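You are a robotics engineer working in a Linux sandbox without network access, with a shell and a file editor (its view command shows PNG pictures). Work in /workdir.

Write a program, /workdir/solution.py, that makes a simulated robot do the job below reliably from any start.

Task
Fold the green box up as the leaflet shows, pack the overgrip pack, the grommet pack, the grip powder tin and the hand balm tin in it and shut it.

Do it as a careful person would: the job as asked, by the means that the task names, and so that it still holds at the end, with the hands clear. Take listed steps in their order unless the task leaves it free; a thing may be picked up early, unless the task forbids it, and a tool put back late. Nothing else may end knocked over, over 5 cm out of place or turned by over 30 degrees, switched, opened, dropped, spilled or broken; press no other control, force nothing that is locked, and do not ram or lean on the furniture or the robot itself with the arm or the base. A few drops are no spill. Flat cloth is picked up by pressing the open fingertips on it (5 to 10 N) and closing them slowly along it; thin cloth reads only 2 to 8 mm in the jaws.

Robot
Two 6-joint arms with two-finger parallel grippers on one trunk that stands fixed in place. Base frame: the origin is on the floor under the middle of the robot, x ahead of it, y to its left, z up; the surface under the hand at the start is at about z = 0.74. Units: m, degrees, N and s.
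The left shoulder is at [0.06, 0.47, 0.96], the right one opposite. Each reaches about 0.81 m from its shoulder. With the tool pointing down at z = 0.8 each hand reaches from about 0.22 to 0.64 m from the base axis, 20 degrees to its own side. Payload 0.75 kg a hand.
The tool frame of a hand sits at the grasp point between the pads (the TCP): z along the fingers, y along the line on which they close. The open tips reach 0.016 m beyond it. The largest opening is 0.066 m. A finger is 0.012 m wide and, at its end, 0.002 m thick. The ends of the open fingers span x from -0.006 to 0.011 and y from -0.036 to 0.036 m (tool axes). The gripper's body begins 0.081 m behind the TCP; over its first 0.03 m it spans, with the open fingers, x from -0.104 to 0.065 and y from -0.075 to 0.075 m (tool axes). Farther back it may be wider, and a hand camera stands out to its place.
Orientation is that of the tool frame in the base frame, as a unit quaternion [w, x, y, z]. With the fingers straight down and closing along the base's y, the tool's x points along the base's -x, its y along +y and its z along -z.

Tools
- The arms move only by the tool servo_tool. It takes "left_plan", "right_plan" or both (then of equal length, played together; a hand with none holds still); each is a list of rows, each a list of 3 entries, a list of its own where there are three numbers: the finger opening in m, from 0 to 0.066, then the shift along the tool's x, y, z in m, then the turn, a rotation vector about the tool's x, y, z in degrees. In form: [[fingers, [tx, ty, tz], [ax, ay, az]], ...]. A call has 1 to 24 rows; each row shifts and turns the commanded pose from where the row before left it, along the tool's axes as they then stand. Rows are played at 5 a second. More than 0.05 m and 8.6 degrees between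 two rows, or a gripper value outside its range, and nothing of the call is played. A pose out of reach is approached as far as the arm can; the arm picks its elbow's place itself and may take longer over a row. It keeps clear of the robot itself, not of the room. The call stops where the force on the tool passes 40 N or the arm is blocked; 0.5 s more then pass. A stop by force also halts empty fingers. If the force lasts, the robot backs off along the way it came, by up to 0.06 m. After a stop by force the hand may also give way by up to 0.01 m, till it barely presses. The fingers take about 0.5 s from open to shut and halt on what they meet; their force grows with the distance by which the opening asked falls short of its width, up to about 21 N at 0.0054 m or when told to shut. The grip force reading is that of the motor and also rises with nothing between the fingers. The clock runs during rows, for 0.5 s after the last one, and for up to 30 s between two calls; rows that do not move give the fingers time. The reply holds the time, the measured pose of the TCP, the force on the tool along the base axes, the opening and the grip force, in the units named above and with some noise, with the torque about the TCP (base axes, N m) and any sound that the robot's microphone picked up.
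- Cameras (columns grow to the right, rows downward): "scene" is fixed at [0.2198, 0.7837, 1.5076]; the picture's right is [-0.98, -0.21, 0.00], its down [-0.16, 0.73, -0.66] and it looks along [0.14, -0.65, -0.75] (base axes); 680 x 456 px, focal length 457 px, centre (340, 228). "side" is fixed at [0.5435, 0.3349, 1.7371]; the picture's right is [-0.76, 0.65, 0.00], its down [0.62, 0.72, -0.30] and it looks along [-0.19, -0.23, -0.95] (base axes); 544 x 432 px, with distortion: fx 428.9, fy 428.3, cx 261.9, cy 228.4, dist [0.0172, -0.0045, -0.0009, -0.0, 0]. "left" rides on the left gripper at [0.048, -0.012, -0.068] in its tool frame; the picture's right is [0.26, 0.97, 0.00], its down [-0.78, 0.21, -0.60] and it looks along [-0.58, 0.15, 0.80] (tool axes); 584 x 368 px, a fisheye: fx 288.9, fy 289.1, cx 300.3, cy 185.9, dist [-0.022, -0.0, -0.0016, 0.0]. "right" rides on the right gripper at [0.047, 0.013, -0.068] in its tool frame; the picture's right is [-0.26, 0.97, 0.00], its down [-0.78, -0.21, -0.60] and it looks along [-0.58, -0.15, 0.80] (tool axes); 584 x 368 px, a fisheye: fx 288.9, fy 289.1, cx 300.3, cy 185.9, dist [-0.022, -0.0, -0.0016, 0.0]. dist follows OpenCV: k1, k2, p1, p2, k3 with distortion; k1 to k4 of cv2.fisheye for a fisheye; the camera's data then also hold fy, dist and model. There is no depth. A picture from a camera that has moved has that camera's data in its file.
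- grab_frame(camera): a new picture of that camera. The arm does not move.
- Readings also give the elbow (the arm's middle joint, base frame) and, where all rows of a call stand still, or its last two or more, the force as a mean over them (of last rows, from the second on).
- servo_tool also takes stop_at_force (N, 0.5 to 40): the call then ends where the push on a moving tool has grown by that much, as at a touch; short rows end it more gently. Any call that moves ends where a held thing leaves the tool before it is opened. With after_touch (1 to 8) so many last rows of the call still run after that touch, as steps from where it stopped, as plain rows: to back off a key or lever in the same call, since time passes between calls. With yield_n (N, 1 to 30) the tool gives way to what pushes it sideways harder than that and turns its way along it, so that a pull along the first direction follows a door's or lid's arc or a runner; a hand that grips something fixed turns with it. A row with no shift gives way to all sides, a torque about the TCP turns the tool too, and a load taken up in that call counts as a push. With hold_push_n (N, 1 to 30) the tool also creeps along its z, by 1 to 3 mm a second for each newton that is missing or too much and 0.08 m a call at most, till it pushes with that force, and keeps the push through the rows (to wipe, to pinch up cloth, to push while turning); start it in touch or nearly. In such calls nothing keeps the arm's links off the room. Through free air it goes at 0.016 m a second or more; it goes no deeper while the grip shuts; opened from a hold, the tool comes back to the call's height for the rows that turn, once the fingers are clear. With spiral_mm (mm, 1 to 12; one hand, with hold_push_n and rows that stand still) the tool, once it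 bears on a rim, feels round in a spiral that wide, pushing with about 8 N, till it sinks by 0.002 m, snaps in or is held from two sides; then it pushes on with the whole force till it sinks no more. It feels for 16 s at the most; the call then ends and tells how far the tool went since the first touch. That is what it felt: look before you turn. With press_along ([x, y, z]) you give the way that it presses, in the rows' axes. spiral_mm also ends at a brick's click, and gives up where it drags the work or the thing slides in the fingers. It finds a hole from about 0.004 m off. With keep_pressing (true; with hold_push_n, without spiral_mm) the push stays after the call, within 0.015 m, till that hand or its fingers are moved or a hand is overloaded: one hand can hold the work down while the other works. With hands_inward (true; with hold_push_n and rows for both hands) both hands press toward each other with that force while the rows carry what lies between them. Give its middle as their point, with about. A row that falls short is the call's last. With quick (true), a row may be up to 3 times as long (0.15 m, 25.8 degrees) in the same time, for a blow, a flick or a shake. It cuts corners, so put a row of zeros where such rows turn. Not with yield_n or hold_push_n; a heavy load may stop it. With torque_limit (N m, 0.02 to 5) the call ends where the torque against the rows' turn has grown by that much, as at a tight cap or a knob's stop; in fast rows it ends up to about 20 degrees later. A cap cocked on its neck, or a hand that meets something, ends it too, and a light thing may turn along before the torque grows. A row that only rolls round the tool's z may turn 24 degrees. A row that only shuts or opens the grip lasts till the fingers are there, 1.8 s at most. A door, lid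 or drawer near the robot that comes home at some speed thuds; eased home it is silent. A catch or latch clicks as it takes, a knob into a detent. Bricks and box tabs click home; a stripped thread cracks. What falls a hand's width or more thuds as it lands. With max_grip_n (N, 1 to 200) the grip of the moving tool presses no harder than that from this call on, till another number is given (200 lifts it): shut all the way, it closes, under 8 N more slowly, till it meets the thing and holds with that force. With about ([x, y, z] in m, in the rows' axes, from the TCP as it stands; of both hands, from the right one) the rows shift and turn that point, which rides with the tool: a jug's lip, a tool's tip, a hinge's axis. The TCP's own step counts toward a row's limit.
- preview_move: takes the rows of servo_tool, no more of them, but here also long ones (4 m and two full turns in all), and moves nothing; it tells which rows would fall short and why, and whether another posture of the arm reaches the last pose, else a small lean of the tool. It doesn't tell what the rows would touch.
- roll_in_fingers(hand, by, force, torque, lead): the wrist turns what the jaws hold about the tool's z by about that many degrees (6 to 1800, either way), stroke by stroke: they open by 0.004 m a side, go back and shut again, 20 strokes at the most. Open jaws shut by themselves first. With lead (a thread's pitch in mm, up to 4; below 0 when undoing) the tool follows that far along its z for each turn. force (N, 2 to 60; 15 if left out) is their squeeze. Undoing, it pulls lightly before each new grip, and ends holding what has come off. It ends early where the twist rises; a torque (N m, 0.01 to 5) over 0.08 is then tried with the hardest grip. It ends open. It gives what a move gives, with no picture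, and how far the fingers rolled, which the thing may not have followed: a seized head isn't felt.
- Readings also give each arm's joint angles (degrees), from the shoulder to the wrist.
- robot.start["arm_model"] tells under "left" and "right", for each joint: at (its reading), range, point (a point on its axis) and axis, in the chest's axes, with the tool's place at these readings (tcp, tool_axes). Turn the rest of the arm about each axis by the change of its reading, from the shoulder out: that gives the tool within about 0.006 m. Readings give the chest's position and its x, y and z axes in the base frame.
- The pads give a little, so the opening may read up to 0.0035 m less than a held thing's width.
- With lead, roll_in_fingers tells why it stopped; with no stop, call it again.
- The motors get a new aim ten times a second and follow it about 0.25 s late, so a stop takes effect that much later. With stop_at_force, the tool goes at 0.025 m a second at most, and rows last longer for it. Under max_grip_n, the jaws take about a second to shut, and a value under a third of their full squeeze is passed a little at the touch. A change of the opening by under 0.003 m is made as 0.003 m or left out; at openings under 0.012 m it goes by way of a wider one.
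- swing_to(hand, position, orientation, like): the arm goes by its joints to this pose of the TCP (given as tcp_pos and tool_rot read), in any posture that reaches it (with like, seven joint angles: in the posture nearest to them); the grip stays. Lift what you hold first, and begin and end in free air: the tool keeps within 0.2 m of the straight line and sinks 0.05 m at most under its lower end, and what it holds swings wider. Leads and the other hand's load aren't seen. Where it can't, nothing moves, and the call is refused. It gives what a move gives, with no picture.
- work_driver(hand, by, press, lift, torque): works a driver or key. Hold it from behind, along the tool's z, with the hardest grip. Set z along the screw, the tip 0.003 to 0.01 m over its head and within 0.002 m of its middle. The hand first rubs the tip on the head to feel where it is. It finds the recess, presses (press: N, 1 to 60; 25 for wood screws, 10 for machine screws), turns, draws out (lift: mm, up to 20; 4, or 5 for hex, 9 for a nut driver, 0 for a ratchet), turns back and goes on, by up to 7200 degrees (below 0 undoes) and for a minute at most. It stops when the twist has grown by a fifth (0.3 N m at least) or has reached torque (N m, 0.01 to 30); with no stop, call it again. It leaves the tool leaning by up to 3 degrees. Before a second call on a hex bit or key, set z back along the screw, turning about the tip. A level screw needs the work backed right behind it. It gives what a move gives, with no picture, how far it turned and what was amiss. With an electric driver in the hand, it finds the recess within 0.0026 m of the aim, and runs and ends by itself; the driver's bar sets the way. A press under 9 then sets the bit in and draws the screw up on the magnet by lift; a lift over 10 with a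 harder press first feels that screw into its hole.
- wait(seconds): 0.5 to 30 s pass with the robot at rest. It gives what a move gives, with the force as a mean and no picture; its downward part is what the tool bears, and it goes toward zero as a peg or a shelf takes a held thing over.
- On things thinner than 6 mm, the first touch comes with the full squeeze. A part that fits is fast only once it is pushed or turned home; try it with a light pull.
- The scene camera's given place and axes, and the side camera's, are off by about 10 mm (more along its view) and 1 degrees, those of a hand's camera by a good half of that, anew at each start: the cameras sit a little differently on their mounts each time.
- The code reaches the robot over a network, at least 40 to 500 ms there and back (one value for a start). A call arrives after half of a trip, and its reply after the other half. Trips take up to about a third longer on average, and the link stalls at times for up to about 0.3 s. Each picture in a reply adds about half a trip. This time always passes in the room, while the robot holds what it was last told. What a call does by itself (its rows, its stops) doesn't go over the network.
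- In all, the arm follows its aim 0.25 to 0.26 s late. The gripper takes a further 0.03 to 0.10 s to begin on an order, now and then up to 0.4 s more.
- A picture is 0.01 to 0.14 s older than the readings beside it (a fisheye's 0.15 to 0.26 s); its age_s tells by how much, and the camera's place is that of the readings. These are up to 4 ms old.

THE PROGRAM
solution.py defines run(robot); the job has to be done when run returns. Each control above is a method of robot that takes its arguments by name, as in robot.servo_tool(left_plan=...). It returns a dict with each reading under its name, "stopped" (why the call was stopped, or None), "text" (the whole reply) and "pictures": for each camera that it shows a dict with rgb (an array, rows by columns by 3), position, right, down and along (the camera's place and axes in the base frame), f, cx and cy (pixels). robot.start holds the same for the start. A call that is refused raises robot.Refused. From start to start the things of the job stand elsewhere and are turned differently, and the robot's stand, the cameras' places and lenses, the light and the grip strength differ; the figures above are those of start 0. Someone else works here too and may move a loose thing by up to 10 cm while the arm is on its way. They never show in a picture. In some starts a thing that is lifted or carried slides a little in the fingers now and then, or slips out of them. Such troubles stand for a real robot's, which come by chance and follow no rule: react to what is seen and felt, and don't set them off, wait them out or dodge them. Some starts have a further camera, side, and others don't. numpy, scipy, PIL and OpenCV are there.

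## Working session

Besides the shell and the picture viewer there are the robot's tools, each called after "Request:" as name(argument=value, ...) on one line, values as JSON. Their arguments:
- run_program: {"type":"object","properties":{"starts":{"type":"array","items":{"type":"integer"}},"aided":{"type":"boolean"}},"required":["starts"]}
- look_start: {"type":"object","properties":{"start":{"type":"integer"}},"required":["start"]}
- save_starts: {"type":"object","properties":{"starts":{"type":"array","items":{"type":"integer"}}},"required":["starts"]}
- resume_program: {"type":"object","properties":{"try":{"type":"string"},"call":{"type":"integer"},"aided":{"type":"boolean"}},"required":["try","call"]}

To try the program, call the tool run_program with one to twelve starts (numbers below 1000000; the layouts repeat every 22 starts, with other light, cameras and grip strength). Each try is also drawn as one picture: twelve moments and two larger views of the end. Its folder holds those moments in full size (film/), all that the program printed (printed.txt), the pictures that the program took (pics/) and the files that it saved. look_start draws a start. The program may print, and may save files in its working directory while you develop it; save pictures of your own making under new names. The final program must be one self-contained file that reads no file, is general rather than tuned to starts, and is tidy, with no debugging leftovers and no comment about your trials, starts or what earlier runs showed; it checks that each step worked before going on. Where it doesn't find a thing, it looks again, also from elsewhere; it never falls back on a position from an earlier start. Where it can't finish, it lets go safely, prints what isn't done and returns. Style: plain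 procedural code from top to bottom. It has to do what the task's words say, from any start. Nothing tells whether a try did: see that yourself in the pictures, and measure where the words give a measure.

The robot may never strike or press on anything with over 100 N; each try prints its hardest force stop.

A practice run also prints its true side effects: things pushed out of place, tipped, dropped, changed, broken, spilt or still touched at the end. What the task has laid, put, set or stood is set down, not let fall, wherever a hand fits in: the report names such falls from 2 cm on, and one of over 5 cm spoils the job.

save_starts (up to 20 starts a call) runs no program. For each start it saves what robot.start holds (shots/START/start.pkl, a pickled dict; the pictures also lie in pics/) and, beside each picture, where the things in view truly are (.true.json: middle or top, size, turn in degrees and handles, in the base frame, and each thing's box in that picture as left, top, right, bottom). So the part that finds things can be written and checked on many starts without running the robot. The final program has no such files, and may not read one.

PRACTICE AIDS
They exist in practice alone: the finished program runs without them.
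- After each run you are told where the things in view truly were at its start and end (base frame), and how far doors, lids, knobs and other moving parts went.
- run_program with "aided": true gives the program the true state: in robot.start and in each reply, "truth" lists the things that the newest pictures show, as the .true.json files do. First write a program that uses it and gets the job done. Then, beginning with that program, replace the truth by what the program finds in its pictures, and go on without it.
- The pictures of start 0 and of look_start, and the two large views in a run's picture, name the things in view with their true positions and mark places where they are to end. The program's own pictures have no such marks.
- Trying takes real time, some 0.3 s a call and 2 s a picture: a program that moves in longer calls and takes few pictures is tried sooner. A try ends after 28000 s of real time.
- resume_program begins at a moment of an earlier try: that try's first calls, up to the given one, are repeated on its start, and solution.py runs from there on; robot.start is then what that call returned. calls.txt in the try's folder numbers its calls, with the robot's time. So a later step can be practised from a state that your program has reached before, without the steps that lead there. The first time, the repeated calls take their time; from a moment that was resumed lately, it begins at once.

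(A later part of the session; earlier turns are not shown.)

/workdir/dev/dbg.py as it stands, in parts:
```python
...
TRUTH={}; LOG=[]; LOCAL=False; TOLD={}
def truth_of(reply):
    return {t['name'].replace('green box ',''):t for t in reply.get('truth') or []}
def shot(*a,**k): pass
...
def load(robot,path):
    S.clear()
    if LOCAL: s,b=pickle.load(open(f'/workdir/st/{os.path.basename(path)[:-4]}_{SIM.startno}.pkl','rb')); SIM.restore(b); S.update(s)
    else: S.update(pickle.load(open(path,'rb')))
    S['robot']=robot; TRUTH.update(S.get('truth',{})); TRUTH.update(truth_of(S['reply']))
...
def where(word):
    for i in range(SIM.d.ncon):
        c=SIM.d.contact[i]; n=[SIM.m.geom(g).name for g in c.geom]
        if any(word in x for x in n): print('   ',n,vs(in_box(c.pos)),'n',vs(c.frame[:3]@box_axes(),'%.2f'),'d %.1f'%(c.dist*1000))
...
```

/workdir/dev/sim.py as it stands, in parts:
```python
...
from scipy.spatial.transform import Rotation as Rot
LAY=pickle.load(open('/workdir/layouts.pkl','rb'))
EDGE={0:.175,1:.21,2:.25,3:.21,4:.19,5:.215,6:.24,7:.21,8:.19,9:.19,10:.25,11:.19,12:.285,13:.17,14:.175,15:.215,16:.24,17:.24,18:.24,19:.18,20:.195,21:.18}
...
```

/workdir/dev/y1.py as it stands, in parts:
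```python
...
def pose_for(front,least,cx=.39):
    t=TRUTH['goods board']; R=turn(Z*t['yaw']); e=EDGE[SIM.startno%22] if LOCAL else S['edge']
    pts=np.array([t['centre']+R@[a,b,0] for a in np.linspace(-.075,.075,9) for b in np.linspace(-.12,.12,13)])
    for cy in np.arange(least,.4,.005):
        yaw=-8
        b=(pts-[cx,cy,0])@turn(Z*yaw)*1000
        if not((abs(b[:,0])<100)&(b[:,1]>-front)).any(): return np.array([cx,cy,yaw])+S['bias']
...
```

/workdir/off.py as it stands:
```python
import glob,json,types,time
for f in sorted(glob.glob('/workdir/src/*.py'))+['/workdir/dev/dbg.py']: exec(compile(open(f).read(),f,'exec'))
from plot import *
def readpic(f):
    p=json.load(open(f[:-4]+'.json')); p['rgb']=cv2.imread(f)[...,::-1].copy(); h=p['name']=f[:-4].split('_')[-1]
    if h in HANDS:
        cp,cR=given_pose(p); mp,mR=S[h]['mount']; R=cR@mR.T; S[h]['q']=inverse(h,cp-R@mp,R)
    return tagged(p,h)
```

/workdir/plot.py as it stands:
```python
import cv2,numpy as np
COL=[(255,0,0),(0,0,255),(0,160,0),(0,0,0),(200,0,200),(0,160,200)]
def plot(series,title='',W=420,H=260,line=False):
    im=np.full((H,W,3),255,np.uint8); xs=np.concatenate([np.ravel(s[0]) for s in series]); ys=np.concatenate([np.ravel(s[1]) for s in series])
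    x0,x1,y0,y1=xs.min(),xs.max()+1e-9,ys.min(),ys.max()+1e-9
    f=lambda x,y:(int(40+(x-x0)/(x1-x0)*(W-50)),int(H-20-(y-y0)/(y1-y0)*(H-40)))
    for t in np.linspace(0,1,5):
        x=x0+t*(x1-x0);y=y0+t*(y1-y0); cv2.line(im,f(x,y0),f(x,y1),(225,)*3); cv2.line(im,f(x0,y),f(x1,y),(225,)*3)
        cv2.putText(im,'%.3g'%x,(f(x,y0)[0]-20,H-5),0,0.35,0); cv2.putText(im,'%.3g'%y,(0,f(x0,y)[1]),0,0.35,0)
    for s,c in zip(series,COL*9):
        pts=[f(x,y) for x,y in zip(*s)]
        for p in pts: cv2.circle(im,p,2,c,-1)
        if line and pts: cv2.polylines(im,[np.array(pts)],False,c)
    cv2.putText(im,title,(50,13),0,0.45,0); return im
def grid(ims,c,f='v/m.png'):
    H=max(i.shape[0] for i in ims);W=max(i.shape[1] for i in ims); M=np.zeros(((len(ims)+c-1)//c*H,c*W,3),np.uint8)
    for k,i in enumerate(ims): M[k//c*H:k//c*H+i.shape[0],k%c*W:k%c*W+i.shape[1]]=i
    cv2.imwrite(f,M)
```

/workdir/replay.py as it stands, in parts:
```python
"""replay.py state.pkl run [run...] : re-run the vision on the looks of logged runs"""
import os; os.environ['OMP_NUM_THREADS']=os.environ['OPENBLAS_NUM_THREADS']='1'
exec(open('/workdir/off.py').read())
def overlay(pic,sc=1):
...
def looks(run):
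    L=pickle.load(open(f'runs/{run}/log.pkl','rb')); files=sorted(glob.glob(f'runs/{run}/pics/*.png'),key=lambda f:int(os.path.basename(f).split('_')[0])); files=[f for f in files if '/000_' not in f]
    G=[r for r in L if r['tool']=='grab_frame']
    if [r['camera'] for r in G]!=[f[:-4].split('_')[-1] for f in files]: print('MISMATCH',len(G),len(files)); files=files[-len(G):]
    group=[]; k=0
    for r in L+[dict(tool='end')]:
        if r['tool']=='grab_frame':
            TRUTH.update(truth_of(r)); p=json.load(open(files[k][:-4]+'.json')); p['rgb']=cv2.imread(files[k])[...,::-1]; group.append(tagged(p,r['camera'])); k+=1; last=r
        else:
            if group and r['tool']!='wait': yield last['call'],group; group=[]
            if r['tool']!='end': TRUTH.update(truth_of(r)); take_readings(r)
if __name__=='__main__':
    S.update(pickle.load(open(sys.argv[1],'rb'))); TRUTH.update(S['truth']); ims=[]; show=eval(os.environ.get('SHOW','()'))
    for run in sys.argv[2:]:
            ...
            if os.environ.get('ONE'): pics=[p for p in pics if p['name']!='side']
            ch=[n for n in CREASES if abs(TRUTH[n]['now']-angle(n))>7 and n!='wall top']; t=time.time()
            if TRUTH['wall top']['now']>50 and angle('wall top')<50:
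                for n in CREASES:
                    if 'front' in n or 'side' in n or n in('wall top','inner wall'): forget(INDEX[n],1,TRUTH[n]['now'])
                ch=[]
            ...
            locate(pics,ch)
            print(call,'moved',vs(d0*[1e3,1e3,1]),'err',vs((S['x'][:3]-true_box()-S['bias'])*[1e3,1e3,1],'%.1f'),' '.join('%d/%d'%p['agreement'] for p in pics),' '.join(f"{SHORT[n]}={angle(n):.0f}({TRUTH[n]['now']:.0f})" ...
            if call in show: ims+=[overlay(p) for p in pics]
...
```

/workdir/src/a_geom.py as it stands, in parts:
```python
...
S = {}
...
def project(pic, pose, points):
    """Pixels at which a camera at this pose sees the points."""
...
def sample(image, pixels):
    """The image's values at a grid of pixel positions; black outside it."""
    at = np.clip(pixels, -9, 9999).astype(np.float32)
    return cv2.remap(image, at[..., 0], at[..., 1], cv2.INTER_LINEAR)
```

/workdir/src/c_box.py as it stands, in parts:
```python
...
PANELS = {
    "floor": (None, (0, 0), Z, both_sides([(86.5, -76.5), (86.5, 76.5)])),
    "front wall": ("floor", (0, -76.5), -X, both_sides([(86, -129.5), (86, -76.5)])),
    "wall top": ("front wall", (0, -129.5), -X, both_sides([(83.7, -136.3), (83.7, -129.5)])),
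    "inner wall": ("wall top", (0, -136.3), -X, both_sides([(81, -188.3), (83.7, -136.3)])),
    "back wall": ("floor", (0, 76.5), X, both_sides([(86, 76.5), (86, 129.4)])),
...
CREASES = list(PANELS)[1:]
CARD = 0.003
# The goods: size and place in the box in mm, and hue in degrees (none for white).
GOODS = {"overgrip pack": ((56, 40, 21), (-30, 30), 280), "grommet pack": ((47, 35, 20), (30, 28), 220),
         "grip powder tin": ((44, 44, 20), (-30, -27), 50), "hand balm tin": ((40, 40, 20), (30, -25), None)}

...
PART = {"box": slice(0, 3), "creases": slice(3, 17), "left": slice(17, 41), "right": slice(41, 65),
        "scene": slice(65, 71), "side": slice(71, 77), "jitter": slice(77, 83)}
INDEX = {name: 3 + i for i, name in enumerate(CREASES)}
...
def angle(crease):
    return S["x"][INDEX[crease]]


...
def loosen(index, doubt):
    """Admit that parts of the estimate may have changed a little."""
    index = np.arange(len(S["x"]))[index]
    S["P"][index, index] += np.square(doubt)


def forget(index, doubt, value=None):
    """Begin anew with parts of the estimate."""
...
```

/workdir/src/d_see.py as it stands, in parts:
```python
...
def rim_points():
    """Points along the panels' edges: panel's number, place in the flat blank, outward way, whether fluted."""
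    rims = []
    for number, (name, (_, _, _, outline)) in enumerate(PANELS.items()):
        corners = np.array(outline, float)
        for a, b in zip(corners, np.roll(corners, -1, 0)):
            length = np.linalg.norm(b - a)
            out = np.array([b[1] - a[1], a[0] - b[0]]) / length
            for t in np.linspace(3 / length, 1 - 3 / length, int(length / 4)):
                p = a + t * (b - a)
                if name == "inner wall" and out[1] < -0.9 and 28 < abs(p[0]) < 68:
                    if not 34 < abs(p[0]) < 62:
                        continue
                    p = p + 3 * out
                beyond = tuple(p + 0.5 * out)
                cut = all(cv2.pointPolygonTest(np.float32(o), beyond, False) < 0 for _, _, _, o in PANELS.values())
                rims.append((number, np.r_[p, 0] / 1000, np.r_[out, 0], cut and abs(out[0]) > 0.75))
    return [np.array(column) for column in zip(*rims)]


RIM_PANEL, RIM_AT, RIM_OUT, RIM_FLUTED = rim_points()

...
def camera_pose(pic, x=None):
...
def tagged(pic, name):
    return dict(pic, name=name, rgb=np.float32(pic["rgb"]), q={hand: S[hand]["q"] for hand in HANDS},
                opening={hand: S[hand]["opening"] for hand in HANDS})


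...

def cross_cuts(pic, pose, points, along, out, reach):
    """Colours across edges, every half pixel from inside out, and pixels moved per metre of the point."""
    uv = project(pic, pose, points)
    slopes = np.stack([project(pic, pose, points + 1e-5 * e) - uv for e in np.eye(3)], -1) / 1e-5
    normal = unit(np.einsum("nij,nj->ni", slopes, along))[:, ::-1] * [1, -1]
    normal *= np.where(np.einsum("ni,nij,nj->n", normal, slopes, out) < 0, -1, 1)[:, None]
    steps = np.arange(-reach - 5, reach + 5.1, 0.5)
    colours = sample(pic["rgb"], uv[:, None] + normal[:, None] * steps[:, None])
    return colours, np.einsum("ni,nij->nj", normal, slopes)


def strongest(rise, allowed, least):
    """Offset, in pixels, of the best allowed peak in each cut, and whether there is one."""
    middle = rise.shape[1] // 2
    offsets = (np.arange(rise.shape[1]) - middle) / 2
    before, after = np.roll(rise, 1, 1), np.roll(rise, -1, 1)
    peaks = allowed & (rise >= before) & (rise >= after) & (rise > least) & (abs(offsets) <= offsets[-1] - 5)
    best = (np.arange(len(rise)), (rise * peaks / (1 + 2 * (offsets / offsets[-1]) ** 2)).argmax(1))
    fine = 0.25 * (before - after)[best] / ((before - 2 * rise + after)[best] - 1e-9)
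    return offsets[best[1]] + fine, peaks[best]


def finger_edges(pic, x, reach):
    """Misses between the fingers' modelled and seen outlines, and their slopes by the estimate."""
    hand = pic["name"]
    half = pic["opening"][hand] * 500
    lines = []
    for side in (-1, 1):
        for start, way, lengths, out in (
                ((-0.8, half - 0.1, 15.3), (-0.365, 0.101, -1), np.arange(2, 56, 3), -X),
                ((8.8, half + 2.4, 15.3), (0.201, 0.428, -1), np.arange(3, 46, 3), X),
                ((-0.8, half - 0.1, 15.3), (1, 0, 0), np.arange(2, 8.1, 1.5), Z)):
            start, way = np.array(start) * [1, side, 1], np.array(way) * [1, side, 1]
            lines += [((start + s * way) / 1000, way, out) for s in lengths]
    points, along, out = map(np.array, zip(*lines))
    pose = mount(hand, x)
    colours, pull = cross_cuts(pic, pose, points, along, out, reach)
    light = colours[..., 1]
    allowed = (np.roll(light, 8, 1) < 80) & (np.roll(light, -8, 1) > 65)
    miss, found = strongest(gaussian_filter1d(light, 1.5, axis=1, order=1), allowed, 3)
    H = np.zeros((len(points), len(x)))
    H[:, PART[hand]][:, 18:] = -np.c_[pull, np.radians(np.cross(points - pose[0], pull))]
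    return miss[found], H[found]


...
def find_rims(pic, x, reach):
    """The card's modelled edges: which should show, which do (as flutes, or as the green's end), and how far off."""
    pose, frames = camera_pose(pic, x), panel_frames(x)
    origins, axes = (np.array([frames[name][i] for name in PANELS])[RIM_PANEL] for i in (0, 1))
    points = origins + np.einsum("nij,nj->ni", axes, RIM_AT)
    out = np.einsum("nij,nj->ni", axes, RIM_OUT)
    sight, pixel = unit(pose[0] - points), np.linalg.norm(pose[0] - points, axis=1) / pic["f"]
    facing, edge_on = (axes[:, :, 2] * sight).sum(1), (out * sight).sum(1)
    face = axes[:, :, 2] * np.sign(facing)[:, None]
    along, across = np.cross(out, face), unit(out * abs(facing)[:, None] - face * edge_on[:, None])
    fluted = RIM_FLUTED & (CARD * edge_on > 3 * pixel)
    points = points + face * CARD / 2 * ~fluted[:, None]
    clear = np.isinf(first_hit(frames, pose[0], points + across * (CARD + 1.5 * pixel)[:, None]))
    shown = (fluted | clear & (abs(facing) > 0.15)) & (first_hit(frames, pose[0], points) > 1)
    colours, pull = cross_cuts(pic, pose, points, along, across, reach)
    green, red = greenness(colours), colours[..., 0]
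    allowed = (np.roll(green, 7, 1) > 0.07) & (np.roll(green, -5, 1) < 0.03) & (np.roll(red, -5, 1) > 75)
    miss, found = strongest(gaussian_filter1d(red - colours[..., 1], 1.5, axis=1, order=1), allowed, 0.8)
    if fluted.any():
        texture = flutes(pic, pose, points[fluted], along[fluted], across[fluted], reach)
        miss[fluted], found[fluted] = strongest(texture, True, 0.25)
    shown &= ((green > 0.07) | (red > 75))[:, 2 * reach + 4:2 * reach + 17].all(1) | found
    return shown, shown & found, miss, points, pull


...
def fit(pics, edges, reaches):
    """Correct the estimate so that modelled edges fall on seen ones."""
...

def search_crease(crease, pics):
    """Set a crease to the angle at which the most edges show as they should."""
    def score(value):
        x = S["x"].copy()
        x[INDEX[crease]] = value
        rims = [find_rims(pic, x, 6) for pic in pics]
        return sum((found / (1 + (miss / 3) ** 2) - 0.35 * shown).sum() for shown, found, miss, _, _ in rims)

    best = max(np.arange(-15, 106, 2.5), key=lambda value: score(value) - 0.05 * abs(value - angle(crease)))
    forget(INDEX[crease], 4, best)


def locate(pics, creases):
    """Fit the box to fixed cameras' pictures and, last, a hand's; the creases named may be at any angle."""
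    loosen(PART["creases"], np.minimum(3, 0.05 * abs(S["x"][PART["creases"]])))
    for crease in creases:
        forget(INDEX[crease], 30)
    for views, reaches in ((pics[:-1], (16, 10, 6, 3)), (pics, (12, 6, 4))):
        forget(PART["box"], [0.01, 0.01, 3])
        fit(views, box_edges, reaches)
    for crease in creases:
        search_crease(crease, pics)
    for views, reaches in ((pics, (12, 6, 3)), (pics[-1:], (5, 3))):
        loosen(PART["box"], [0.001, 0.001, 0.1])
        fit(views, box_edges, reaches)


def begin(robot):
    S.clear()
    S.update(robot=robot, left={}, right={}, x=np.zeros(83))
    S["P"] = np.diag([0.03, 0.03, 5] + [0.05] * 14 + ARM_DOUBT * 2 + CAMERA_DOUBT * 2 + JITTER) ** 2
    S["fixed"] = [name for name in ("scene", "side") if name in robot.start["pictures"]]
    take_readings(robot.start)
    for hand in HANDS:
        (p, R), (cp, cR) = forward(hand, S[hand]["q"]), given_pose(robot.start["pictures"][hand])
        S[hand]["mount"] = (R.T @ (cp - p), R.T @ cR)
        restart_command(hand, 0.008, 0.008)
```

View /workdir/v/m.png

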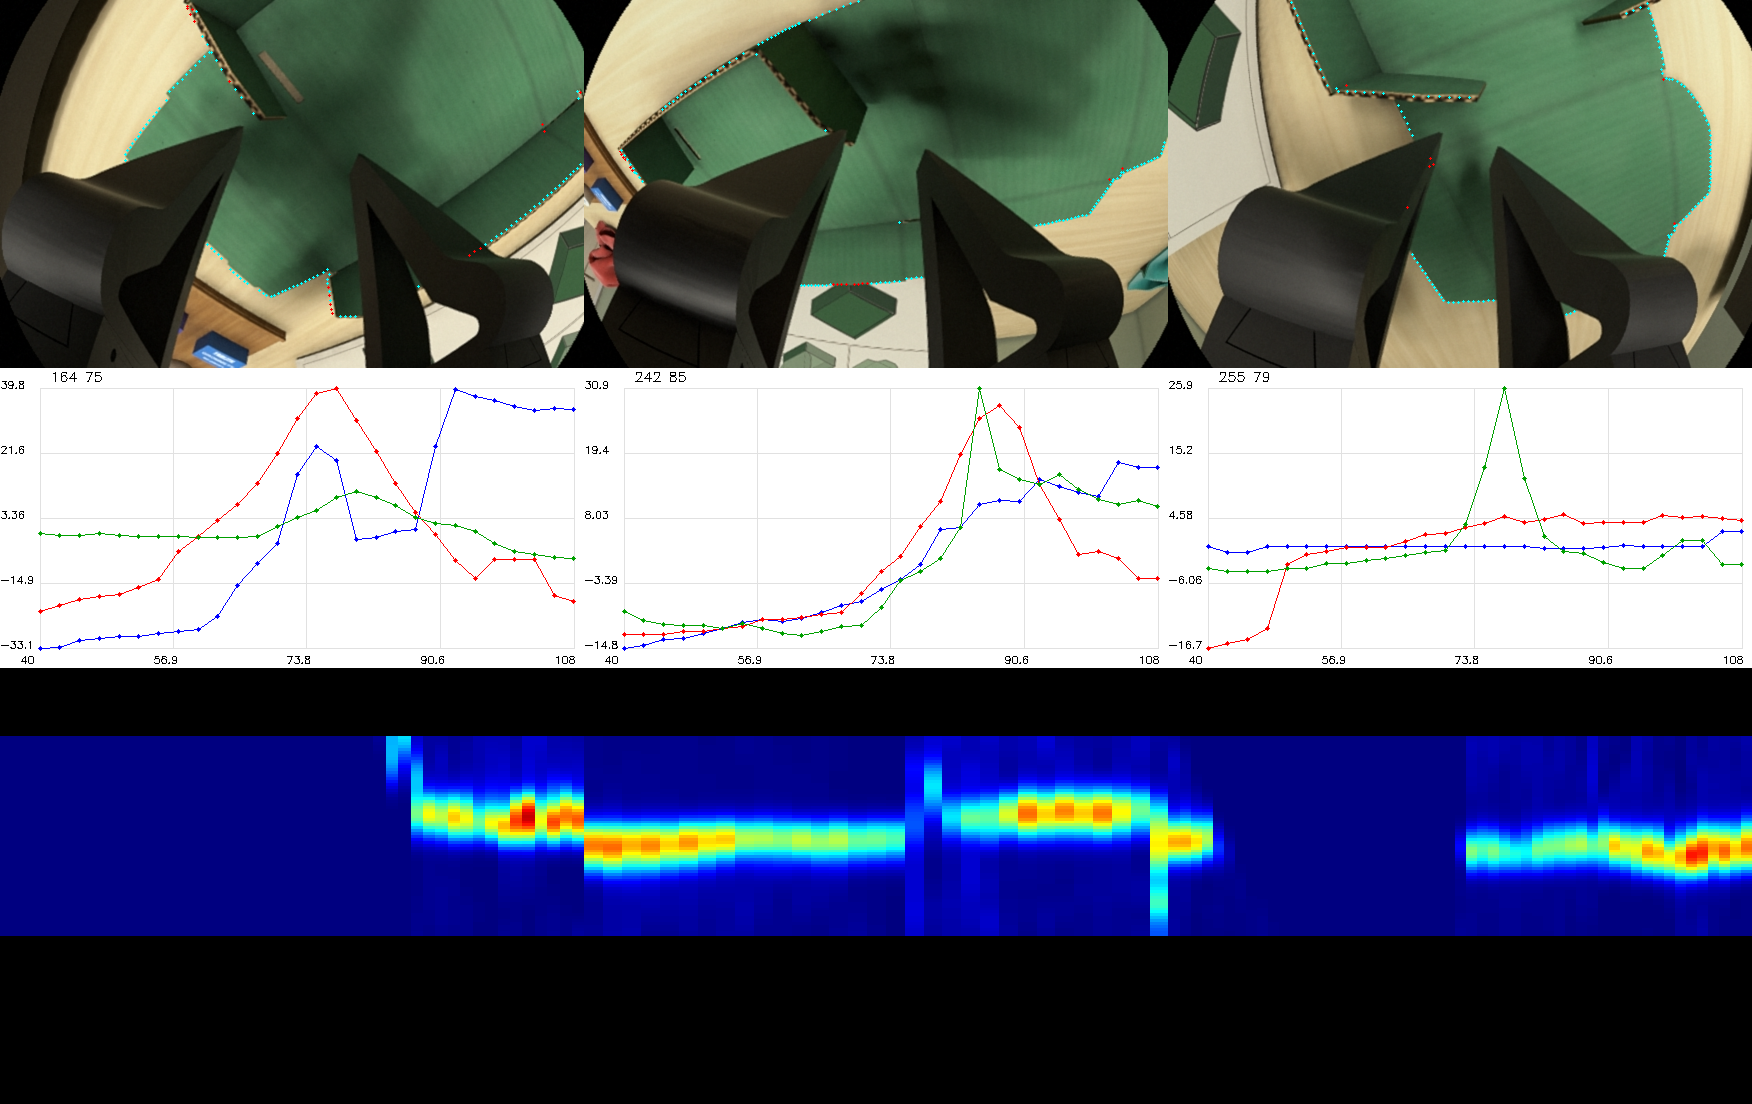

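```bash
cd /workdir && python - <<'E'
s=open('src/d_see.py').read()
s=s.replace("RIM_PANEL, RIM_AT, RIM_OUT, RIM_FLUTED =","RIM_PANEL, RIM_AT, RIM_OUT, RIM_CUT =").replace("np.r_[out, 0], cut and abs(out[0]) > 0.75))","np.r_[out, 0], cut))").replace("outward way, whether fluted.","outward way, whether cut.")
s=s.replace("""    fluted = RIM_FLUTED & (CARD * edge_on > 3 * pixel)
    points = points + face * CARD / 2 * ~fluted[:, None]
""","""    fluted = RIM_CUT & (abs(RIM_OUT[:, 0]) > 0.75) & (CARD * edge_on > 3 * pixel)
    points = points + np.where(RIM_CUT[:, None], face * ~fluted[:, None], across) * CARD / 2
""")
s=s.replace('''def cross_cuts(pic, pose, points, along, out, reach):
    """Colours across edges, every half pixel from inside out, and pixels moved per metre of the point."""''','''def cross_cuts(pic, pose, points, along, out, reach, slack=0.0007):
    """Colours across edges, every half step from inside out, and the steps to a metre's shift of the point.

    A step is a pixel, or close by the slack in metres.
    """''')
s=s.replace("""    steps = np.arange(-reach - 5, reach + 5.1, 0.5)
    colours = sample(pic["rgb"], uv[:, None] + normal[:, None] * steps[:, None])
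    return colours, np.einsum("ni,nij->nj", normal, slopes)
""","""    pull = np.einsum("ni,nij->nj", normal, slopes)
    step = np.maximum(1, slack * np.linalg.norm(pull, axis=1, keepdims=True))
    steps = np.arange(-reach - 5, reach + 5.1, 0.5)
    return sample(pic["rgb"], uv[:, None] + (normal * step)[:, None] * steps[:, None]), pull / step
""")
s=s.replace("colours, pull = cross_cuts(pic, pose, points, along, out, reach)\n    light","colours, pull = cross_cuts(pic, pose, points, along, out, reach, 0)\n    light")
s=s.replace("Offset, in pixels,","Offset, in steps,")
s=s.replace("""        rims = [find_rims(pic, x, 6) for pic in pics]
        return sum((found / (1 + (miss / 3) ** 2) - 0.35 * shown).sum() for shown, found, miss, _, _ in rims)
""","""        return sum((found / (1 + (miss / 3) ** 2) - 0.35 * shown) * np.linalg.norm(pull, axis=1).clip(0, 2000) @ RIM_CUT
                   for shown, found, miss, _, pull in (find_rims(pic, x, 6) for pic in pics)) / 1000
""")
s=s.replace("""    loosen(PART["creases"], np.minimum(3, 0.05 * abs(S["x"][PART["creases"]])))
""","""    loosen(PART["creases"], np.minimum(0.2 if angle("wall top") > 70 else 3, 0.05 * abs(S["x"][PART["creases"]])))
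""")
open('src/d_see.py','w').write(s)
s=open('replay.py').read()
s=s.replace("forget(INDEX[n],1,","forget(INDEX[n],.3,").replace("print('MISMATCH',len(G),len(files)); ","").replace("ch=[n for n in CREASES if abs(TRUTH[n]['now']-angle(n))>7 and n!='wall top'];","ch=[n for n in CREASES if abs(TRUTH[n]['now']-prev[n])>6 and n!='wall top']; prev={n:TRUTH[n]['now'] for n in CREASES};").replace("ims=[]; show=","ims=[]; prev={n:angle(n) for n in CREASES}; show=").replace(",f'{time.time()-t:.1f}s')",")")
open('replay.py','w').write(s)
E
(ONE=1 python replay.py runs/036_start0/sides.pkl 039_start0 040_start0 045_start0 2>&1 | cut -d' ' -f1,5- > v/a.txt & ONE=1 python replay.py runs/036_start6/cal.pkl 036_start6 | tail -2;ONE=1 python replay.py runs/036_start1/cal.pkl 036_start1 | tail -2; wait; cat v/a.txt)
```

```text
107 moved -1,-2,-1 err 0.2,0.4,0.9 209/229 84/89 LS=80(81)
120 moved -2,-3,0 err 0.2,0.5,0.5 209/243 136/148 LBE=55(55)
129 moved -3,0,-1 err 2.8,-1.2,0.3 106/116 101/104 LS=81(81)
142 moved -4,-3,1 err 2.7,-1.1,0.0 140/166 138/146 LBE=54(55)
126 0.9,1.4,-0.2 241/276 75/83 RS=84(85)
137 3.5,0.3,-0.0 256/271 103/107 LS=87(88) LFE=-12(-13) LBE=2(-13)
151 2.2,0.8,-0.4 288/300 127/138 LFE=58(59) LBE=2(-13)
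164 2.8,1.2,0.1 322/330 93/107 LS=79(75) LFE=81(84) LBE=2(-13)
177 2.4,0.8,0.3 316/322 92/104 LS=80(75) LBE=2(-13) RFE=56(57)
190 3.0,0.4,-0.0 266/269 76/85 LBE=2(-13) RS=70(70) RFE=82(83)
203 1.8,-0.1,-0.1 281/287 86/101 LBE=2(-13)
216 2.5,1.0,0.3 269/272 68/78 LBE=2(-13)

229 2.5,0.6,-0.4 285/289 137/149 LS=102(86) LBE=1(20)
242 2.1,0.7,-0.2 259/264 125/195 LS=90(85) LFE=77(88) LBE=77(76)
255 1.4,0.2,0.2 245/247 99/116 LS=89(85) LFE=77(88) RS=103(79) RBE=0(61)
268 1.8,0.8,-0.7 253/267 132/139 RS=72(71) RBE=84(85)
276 2.5,0.7,-0.6 282/296 120/143 
284 1.8,1.5,0.2 332/336 75/77 RS=85(85)
295 3.3,0.6,0.1 347/349 53/64 I=9(11)
306 2.5,-0.1,0.0 343/347 56/65 I=18(21)
316 1.8,0.5,-0.3 341/346 61/65 T=-0(4) LS=92(88)
326 1.4,0.7,0.2 346/350 78/82 I=31(31)
336 1.1,0.4,-0.6 342/345 76/79 

360 3.4,-1.5,0.0 354/376 98/111 
370 2.9,-0.7,0.1 282/311 72/74 RW=17(19)
380 2.8,-0.8,-0.5 288/316 71/74 RW=20(24)
390 3.8,-0.8,0.1 284/304 71/72 RW=37(40)
406 3.4,-1.1,-0.3 315/334 94/96 RW=92(92)
416 4.7,-0.9,-0.0 198/226 104/106 
426 4.1,-0.9,0.0 202/230 102/105 
436 4.4,-0.9,0.0 206/233 103/105 LW=9(11)
446 3.9,-1.1,-0.3 195/221 76/78 LW=27(27)
462 3.3,-0.1,-0.6 289/312 183/201 LW=20(20)
472 4.1,-0.0,-0.5 164/182 96/98 LW=36(37)
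488 3.5,-0.3,-0.8 267/300 169/199 LW=94(95) RW=90(86)
498 2.5,-1.5,-0.8 208/223 63/64 Fl=15(16) RW=90(86)
508 3.2,-0.5,-0.8 193/212 64/64 T=75(79) Fl=32(35)
518 2.3,0.6,0.1 188/199 45/51 T=75(79) Fl=62(62)
```

```bash
cd /workdir && python - <<'E'
s=open('src/d_see.py').read()
a=s.index('def search_crease'); b=s.index('def begin')
s=s[:a]+'''def search_crease(crease, pics):
    """Set a crease to the angle at which its panel's cut edges show best."""
    own = RIM_CUT & (RIM_PANEL == list(PANELS).index(crease))

    def score(value):
        x = S["x"].copy()
        x[INDEX[crease]] = value
        return sum((found / (1 + (miss / 3) ** 2) - 0.35 * shown) * np.linalg.norm(pull, axis=1) @ own / 1000
                   for shown, found, miss, _, pull in (find_rims(pic, x, 6) for pic in pics))

    best = max(np.arange(-15, 106, 2.5), key=lambda value: score(value) - 0.03 * abs(value - angle(crease)))
    forget(INDEX[crease], 4, best)


def locate(pics, creases=()):
    """Fit the box to fixed cameras' pictures and, last, a hand's; the creases named may be at any angle."""
    for crease in creases:
        forget(INDEX[crease], 30)
    for views, reaches in ((pics[:-1], (16, 10, 6, 3)), (pics, (12, 6, 4))):
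        forget(PART["box"], [0.01, 0.01, 3])
        fit(views, box_edges, reaches)
    loosen(PART["creases"], np.minimum(0.1 if angle("wall top") > 60 else 1.5, 0.03 * abs(S["x"][PART["creases"]])))
    for crease in creases:
        search_crease(crease, pics)
    for views, reaches in ((pics, (5, 3)), (pics[-1:], (5, 3))):
        loosen(PART["box"], [0.001, 0.001, 0.1])
        fit(views, box_edges, reaches)


'''+s[b:]
open('src/d_see.py','w').write(s)
E
(ONE=1 python replay.py runs/036_start0/sides.pkl 039_start0 040_start0 045_start0 2>&1 | cut -d' ' -f1,5,8- | tr '\n' '|' > v/a.txt & python replay.py runs/036_start0/sides.pkl 039_start0 040_start0 045_start0 2>&1 | cut -d' ' -f1,5,9- | tr '\n' '|'; wait; echo; cat v/a.txt)
```

```text
126 0.7,1.6,-0.2 RS=84(85)|137 3.3,0.7,0.0 LS=87(88) LFE=-12(-13) LBE=-13(-13)|151 1.9,1.1,-0.3 LFE=58(59)|164 2.5,1.6,0.2 LS=76(75) LFE=82(84)|177 2.1,1.1,0.3 RFE=56(57)|190 2.7,0.7,0.0 RS=70(70) RFE=82(83)|203 1.6,0.3,-0.0 |216 2.5,1.3,0.4 ||229 1.9,1.3,-0.4 LS=87(86) LBE=19(20)|242 2.1,1.0,-0.2 LBE=76(76)|255 2.1,0.9,0.3 RS=79(79) RBE=61(61)|268 2.1,1.2,-0.6 RS=72(71) RBE=84(85)|276 2.5,1.1,-0.6 |284 1.8,1.7,0.3 RS=85(85)|295 2.0,1.0,-0.0 I=11(11)|306 2.3,0.1,-0.0 I=19(21)|316 1.6,0.7,-0.4 T=-0(4)|326 1.3,1.0,0.2 I=32(31)|336 1.0,0.9,-0.5 ||360 3.3,-1.1,0.1 |370 3.5,-0.4,0.2 RW=18(19)|380 3.4,-0.5,-0.5 RW=20(24)|390 4.0,-0.5,0.1 RW=38(40)|406 3.5,-0.7,-0.3 RW=92(92)|416 3.9,-0.3,-0.2 |426 3.4,-0.3,-0.2 |436 3.8,-0.4,-0.2 LW=9(11)|446 3.4,-0.5,-0.5 LW=27(27)|462 3.3,0.4,-0.7 LW=20(20)|472 3.5,0.4,-0.7 LW=36(37)|488 3.4,0.2,-0.9 LW=94(95) RW=91(86)|498 2.0,-0.9,-1.0 Fl=15(16) RW=91(86)|508 2.9,-0.2,-1.0 Fl=32(35) RW=90(86)|518 2.1,1.0,-0.1 Fl=62(62) RW=90(86)|
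126 0.8,1.5,-0.2 RS=84(85)|137 3.4,0.5,0.0 LS=87(88) LFE=-12(-13) LBE=2(-13)|151 1.8,1.0,-0.3 LFE=59(59) LBE=2(-13)|164 2.5,1.4,0.2 LS=78(75) LFE=82(84) LBE=2(-13)|177 2.2,1.0,0.3 LS=79(75) LBE=2(-13) RFE=56(57)|190 2.8,0.6,-0.0 LBE=2(-13) RS=70(70) RFE=82(83)|203 1.6,0.2,-0.1 LBE=2(-13)|216 2.5,1.2,0.3 LBE=2(-13)||229 2.1,0.8,-0.4 LS=85(86) LBE=20(20)|242 2.1,0.7,-0.3 LBE=76(76)|255 2.0,0.4,0.3 RS=79(79) RBE=61(61)|268 2.0,0.8,-0.6 RS=72(71) RBE=84(85)|276 2.5,0.7,-0.6 |284 1.8,1.4,0.2 RS=85(85)|295 2.2,0.7,0.0 I=11(11)|306 2.4,-0.2,0.0 I=18(21)|316 1.6,0.4,-0.3 T=-0(4) LS=92(88)|326 1.2,0.7,0.3 I=32(31)|336 0.9,0.7,-0.5 ||360 3.2,-1.5,0.1 |370 3.0,-0.7,0.2 RW=17(19)|380 2.8,-0.8,-0.5 RW=20(24)|390 3.7,-0.8,0.1 RW=37(40)|406 3.3,-1.2,-0.3 RW=92(92)|416 4.6,-0.8,-0.0 |426 4.1,-0.7,0.0 |436 4.4,-0.8,0.1 LW=9(11)|446 3.9,-0.9,-0.3 LW=27(27)|462 3.2,0.0,-0.6 LW=20(20)|472 4.1,0.1,-0.5 LW=36(37)|488 3.4,-0.2,-0.8 LW=94(95) RW=91(86)|498 2.4,-1.4,-0.8 Fl=14(16) RW=91(86)|508 3.3,-0.5,-0.8 Fl=31(35) RW=90(86)|518 2.2,0.8,0.1 Fl=62(62) RW=90(86)|
```

```bash
cd /workdir && cp src/d_see.py bak/d_see_v2.py && cat > t23.py <<'E'
exec(open('/workdir/off.py').read())
def start(i):
    st=pickle.load(open(f'shots/{i}/start.pkl','rb')); begin(types.SimpleNamespace(start=st))
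    T={}
    for f in glob.glob(f'shots/{i}/pics/*.true.json'):
        d=json.load(open(f)); d=d['things'] if isinstance(d,dict) else d
        T.update({t['name'].replace('green box ',''):t for t in d})
    return [tagged(p,n) for n,p in st['pictures'].items()],T
if __name__=='__main__':
    ims=[]
    for i in range(24):
        pics,T=start(i); c=np.array(T['goods board']['centre']); s=np.arange(-.15,.15,.0015)
        P=np.stack(np.meshgrid(c[0]+s,c[1]-s,[.768]),-1)[:,:,0]
        for p in pics:
            if p['name'] in('scene',): ims.append(np.uint8(sample(p['rgb'],project(p,camera_pose(p),P)))[...,::-1])
        if i%2==0:
            p=[p for p in pics if p['name']=='right'][0]; ims.append(np.uint8(sample(p['rgb'],project(p,camera_pose(p),P)))[...,::-1])
    grid(ims,9)
E
python t23.py
```

```text
Traceback (most recent call last):
  File "/workdir/t23.py", line 12, in <module>
    pics,T=start(i); c=np.array(T['goods board']['centre']); s=np.arange(-.15,.15,.0015)
                                ~^^^^^^^^^^^^^^^
KeyError: 'goods board'
```

View /workdir/v/m.png

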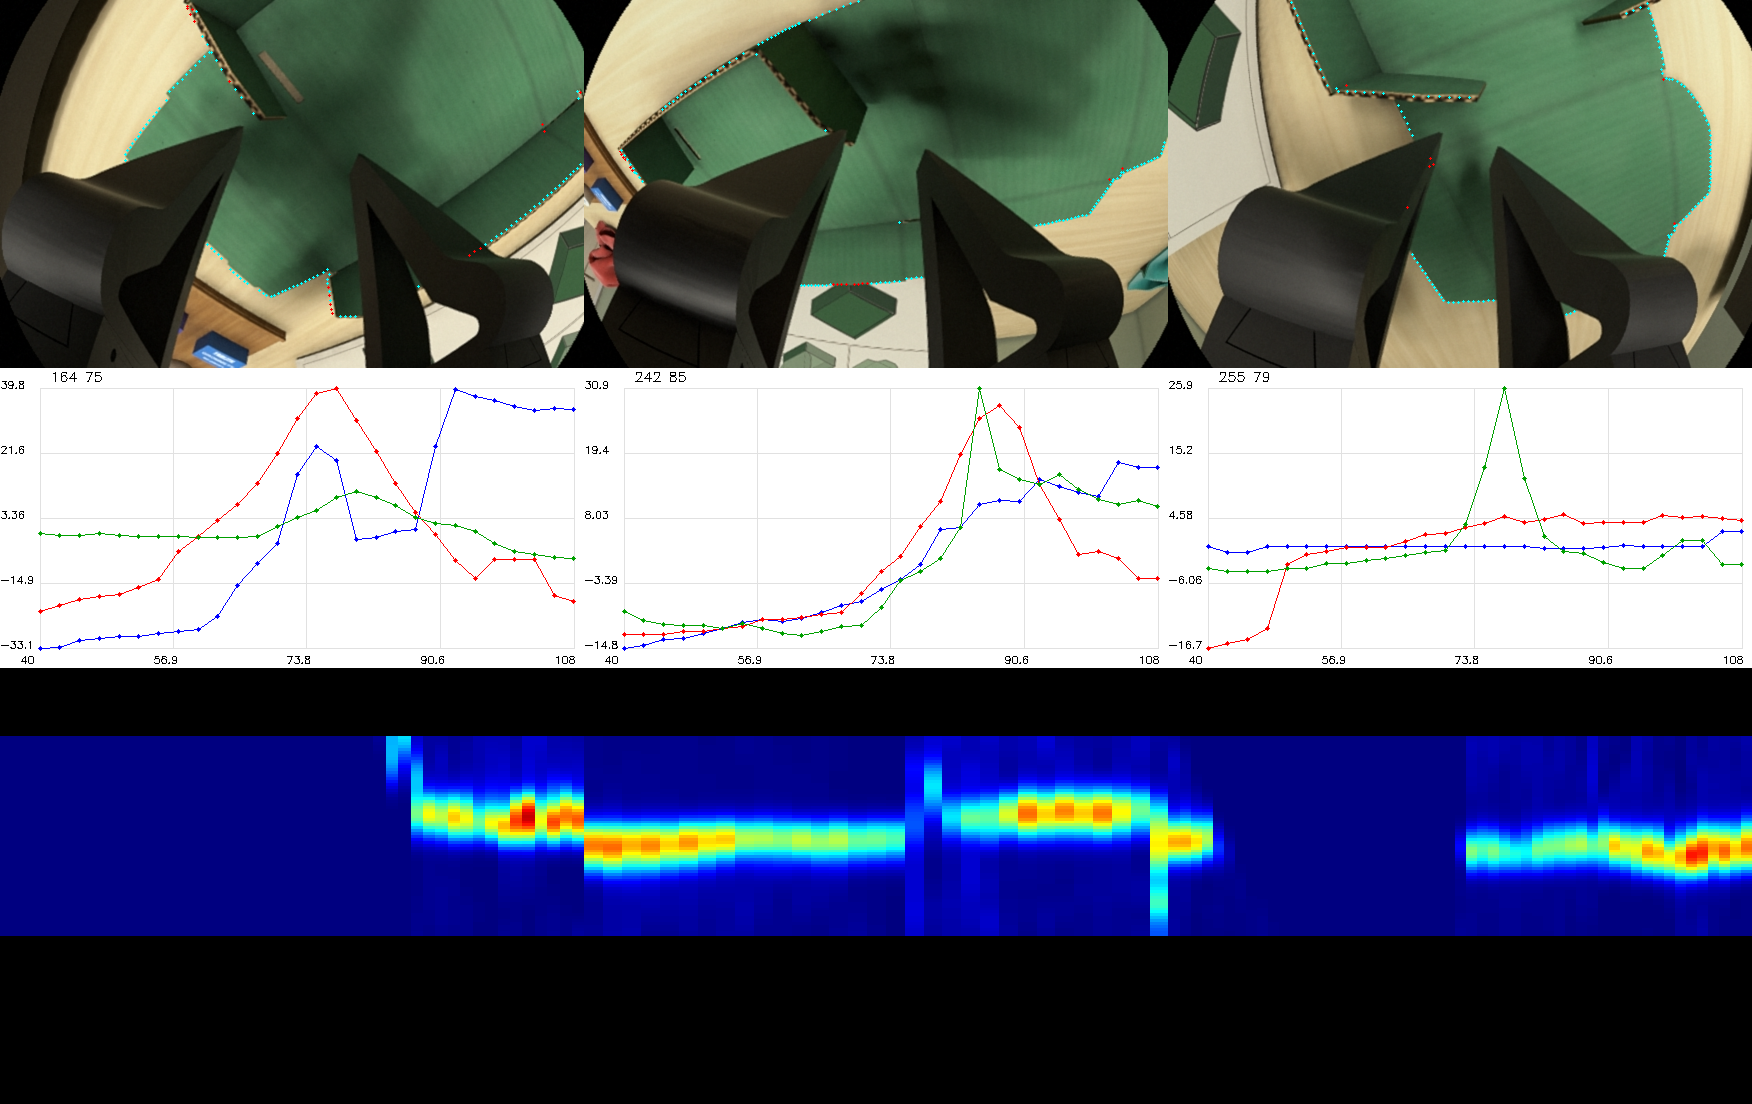

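```bash
cd /workdir && python - <<'E'
import pickle,numpy as np
L=pickle.load(open('layouts.pkl','rb'))
print([ (i,[n for n in ('goods board','overgrip pack','grommet pack','grip powder tin','hand balm tin') if n not in L[i]]) for i in range(22) if len(L[i])<max(len(L[j]) for j in range(22))]); print([n for n in L[0]][-10:])
s=open('t23.py').read()
a=s.index('    T={}'); b=s.index('    return [tagged')
s=s[:a]+"    T=pickle.load(open('layouts.pkl','rb'))[i%22]\n"+s[b:]
open('t23.py','w').write(s)
E
python t23.py && echo ok
```

```text
[(0, []), (1, []), (2, []), (3, []), (4, []), (6, []), (7, []), (8, []), (9, []), (10, []), (11, []), (13, []), (14, []), (15, []), (16, []), (17, []), (18, []), (19, []), (20, [])]
['goods board', 'green box front wall', 'green box wall top', 'green box right front ear', 'green box inner wall', 'green box right side', 'green box left front ear', 'green box left side', 'box leaflet', 'green box back wall']
ok
```

View /workdir/v/m.png

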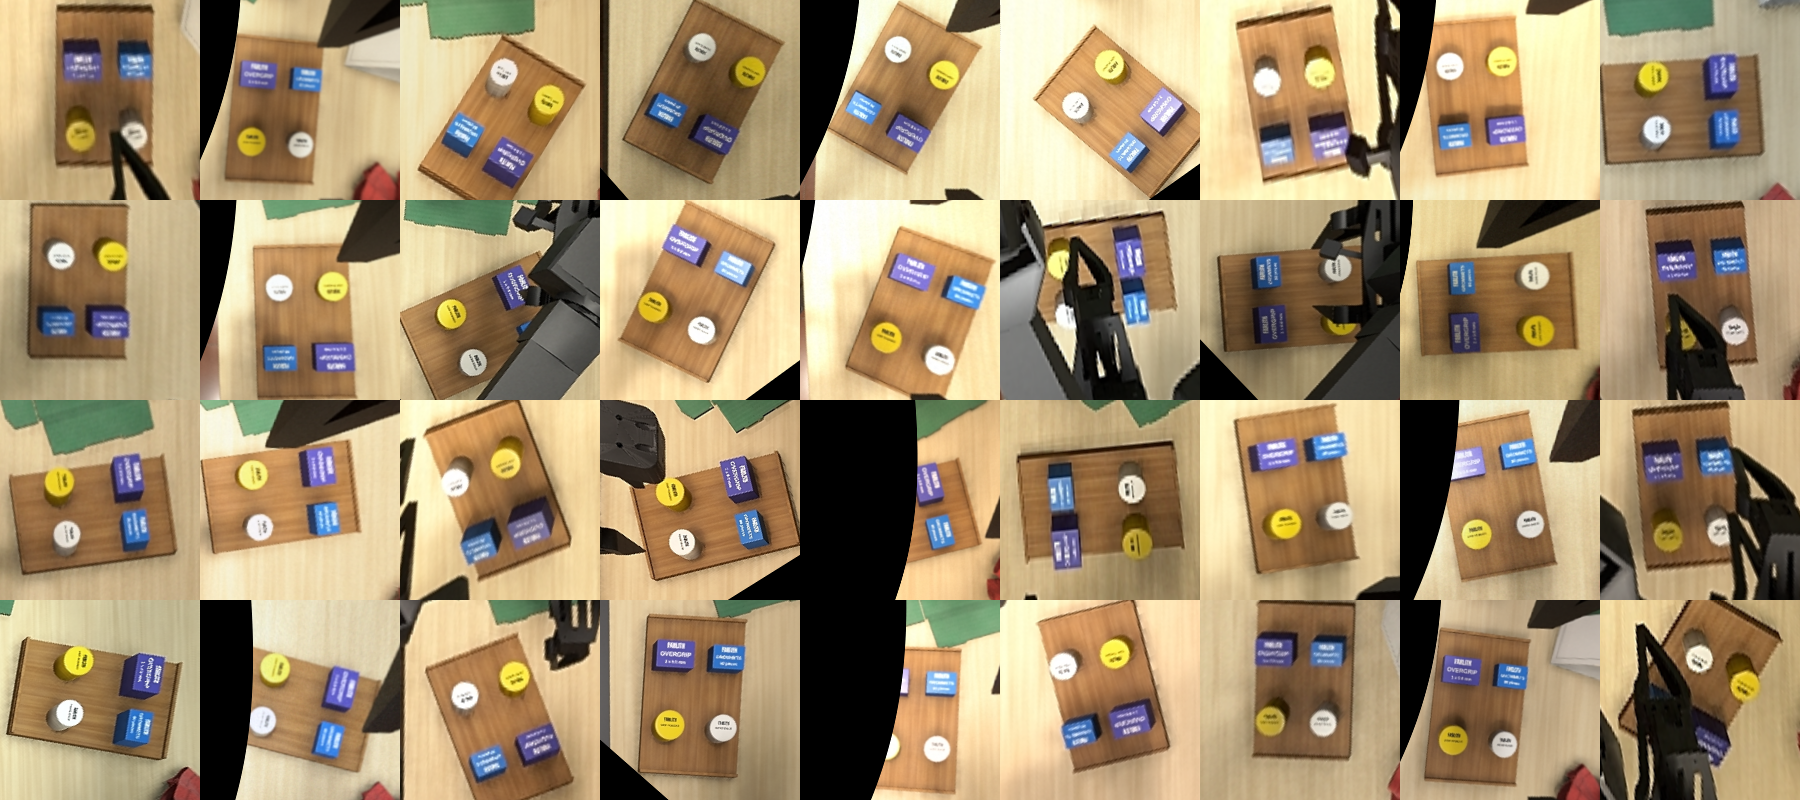

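```bash
cd /workdir && python - <<'E'
import pickle,numpy as np
L=pickle.load(open('layouts.pkl','rb'))
print(set(n for i in range(22) for n in L[i] if 'green' not in n))
E={0:.175,1:.21,2:.25,3:.21,4:.19,5:.215,6:.24,7:.21,8:.19,9:.19,10:.25,11:.19,12:.285,13:.17,14:.175,15:.215,16:.24,17:.24,18:.24,19:.18,20:.195,21:.18}
for i in range(22):
    f=lambda n:'%4.0f %4.0f %4.0f'%(L[i][n]['centre'][0]*1e3,L[i][n]['centre'][1]*1e3,L[i][n]['yaw']) if n in L[i] else '-'
    print(i,E[i],'|',f('green box'),'|',f('goods board'),'|',f('box leaflet'))
E
```

```text
{'grip powder tin', 'grommet pack', 'goods board', 'red t-shirt', 'overgrip pack', 'box leaflet', 'hand balm tin'}
0 0.175 |  350  233  -27 |  383 -146   -2 |  640  123 -102
1 0.21 |  375   30    4 |  415 -308  148 | -
2 0.25 |  409  314    8 |  380  -72  153 | -
3 0.21 |  340  171   -3 |  417 -214 -129 | -
4 0.19 |  350  266    9 |  344  -89 -170 | -
5 0.215 |  482  248    5 |  529  -64  -86 | -
6 0.24 |  374  199   10 |  375 -164  180 | -
7 0.21 |  358  238   -7 |  386 -102  -65 | -
8 0.19 |  438  248  -18 |  369 -137  -25 | -
9 0.19 |  366   74   22 |  336 -257  -83 | -
10 0.25 |  402  231   23 |  488 -149   94 | -
11 0.19 |  373  183    0 |  442 -141    4 | -
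12 0.285 |  463  155   16 |  498 -144  -82 | -
13 0.17 |  311  163   20 |  342 -172 -159 | -
14 0.175 |  373  140   31 |  373 -199  -76 | -
15 0.215 |  402  158   29 |  362 -152   95 | -
16 0.24 |  437  128   19 |  406 -263    8 | -
17 0.24 |  393  269   25 |  407 -108    5 | -
18 0.24 |  328  170  -13 |  485 -167 -101 | -
19 0.18 |  356  100   16 |  335 -259 -159 | -
20 0.195 |  406  143   14 |  329 -179   -4 | -
21 0.18 |  317  144  -12 |  392 -212 -167 | -
```

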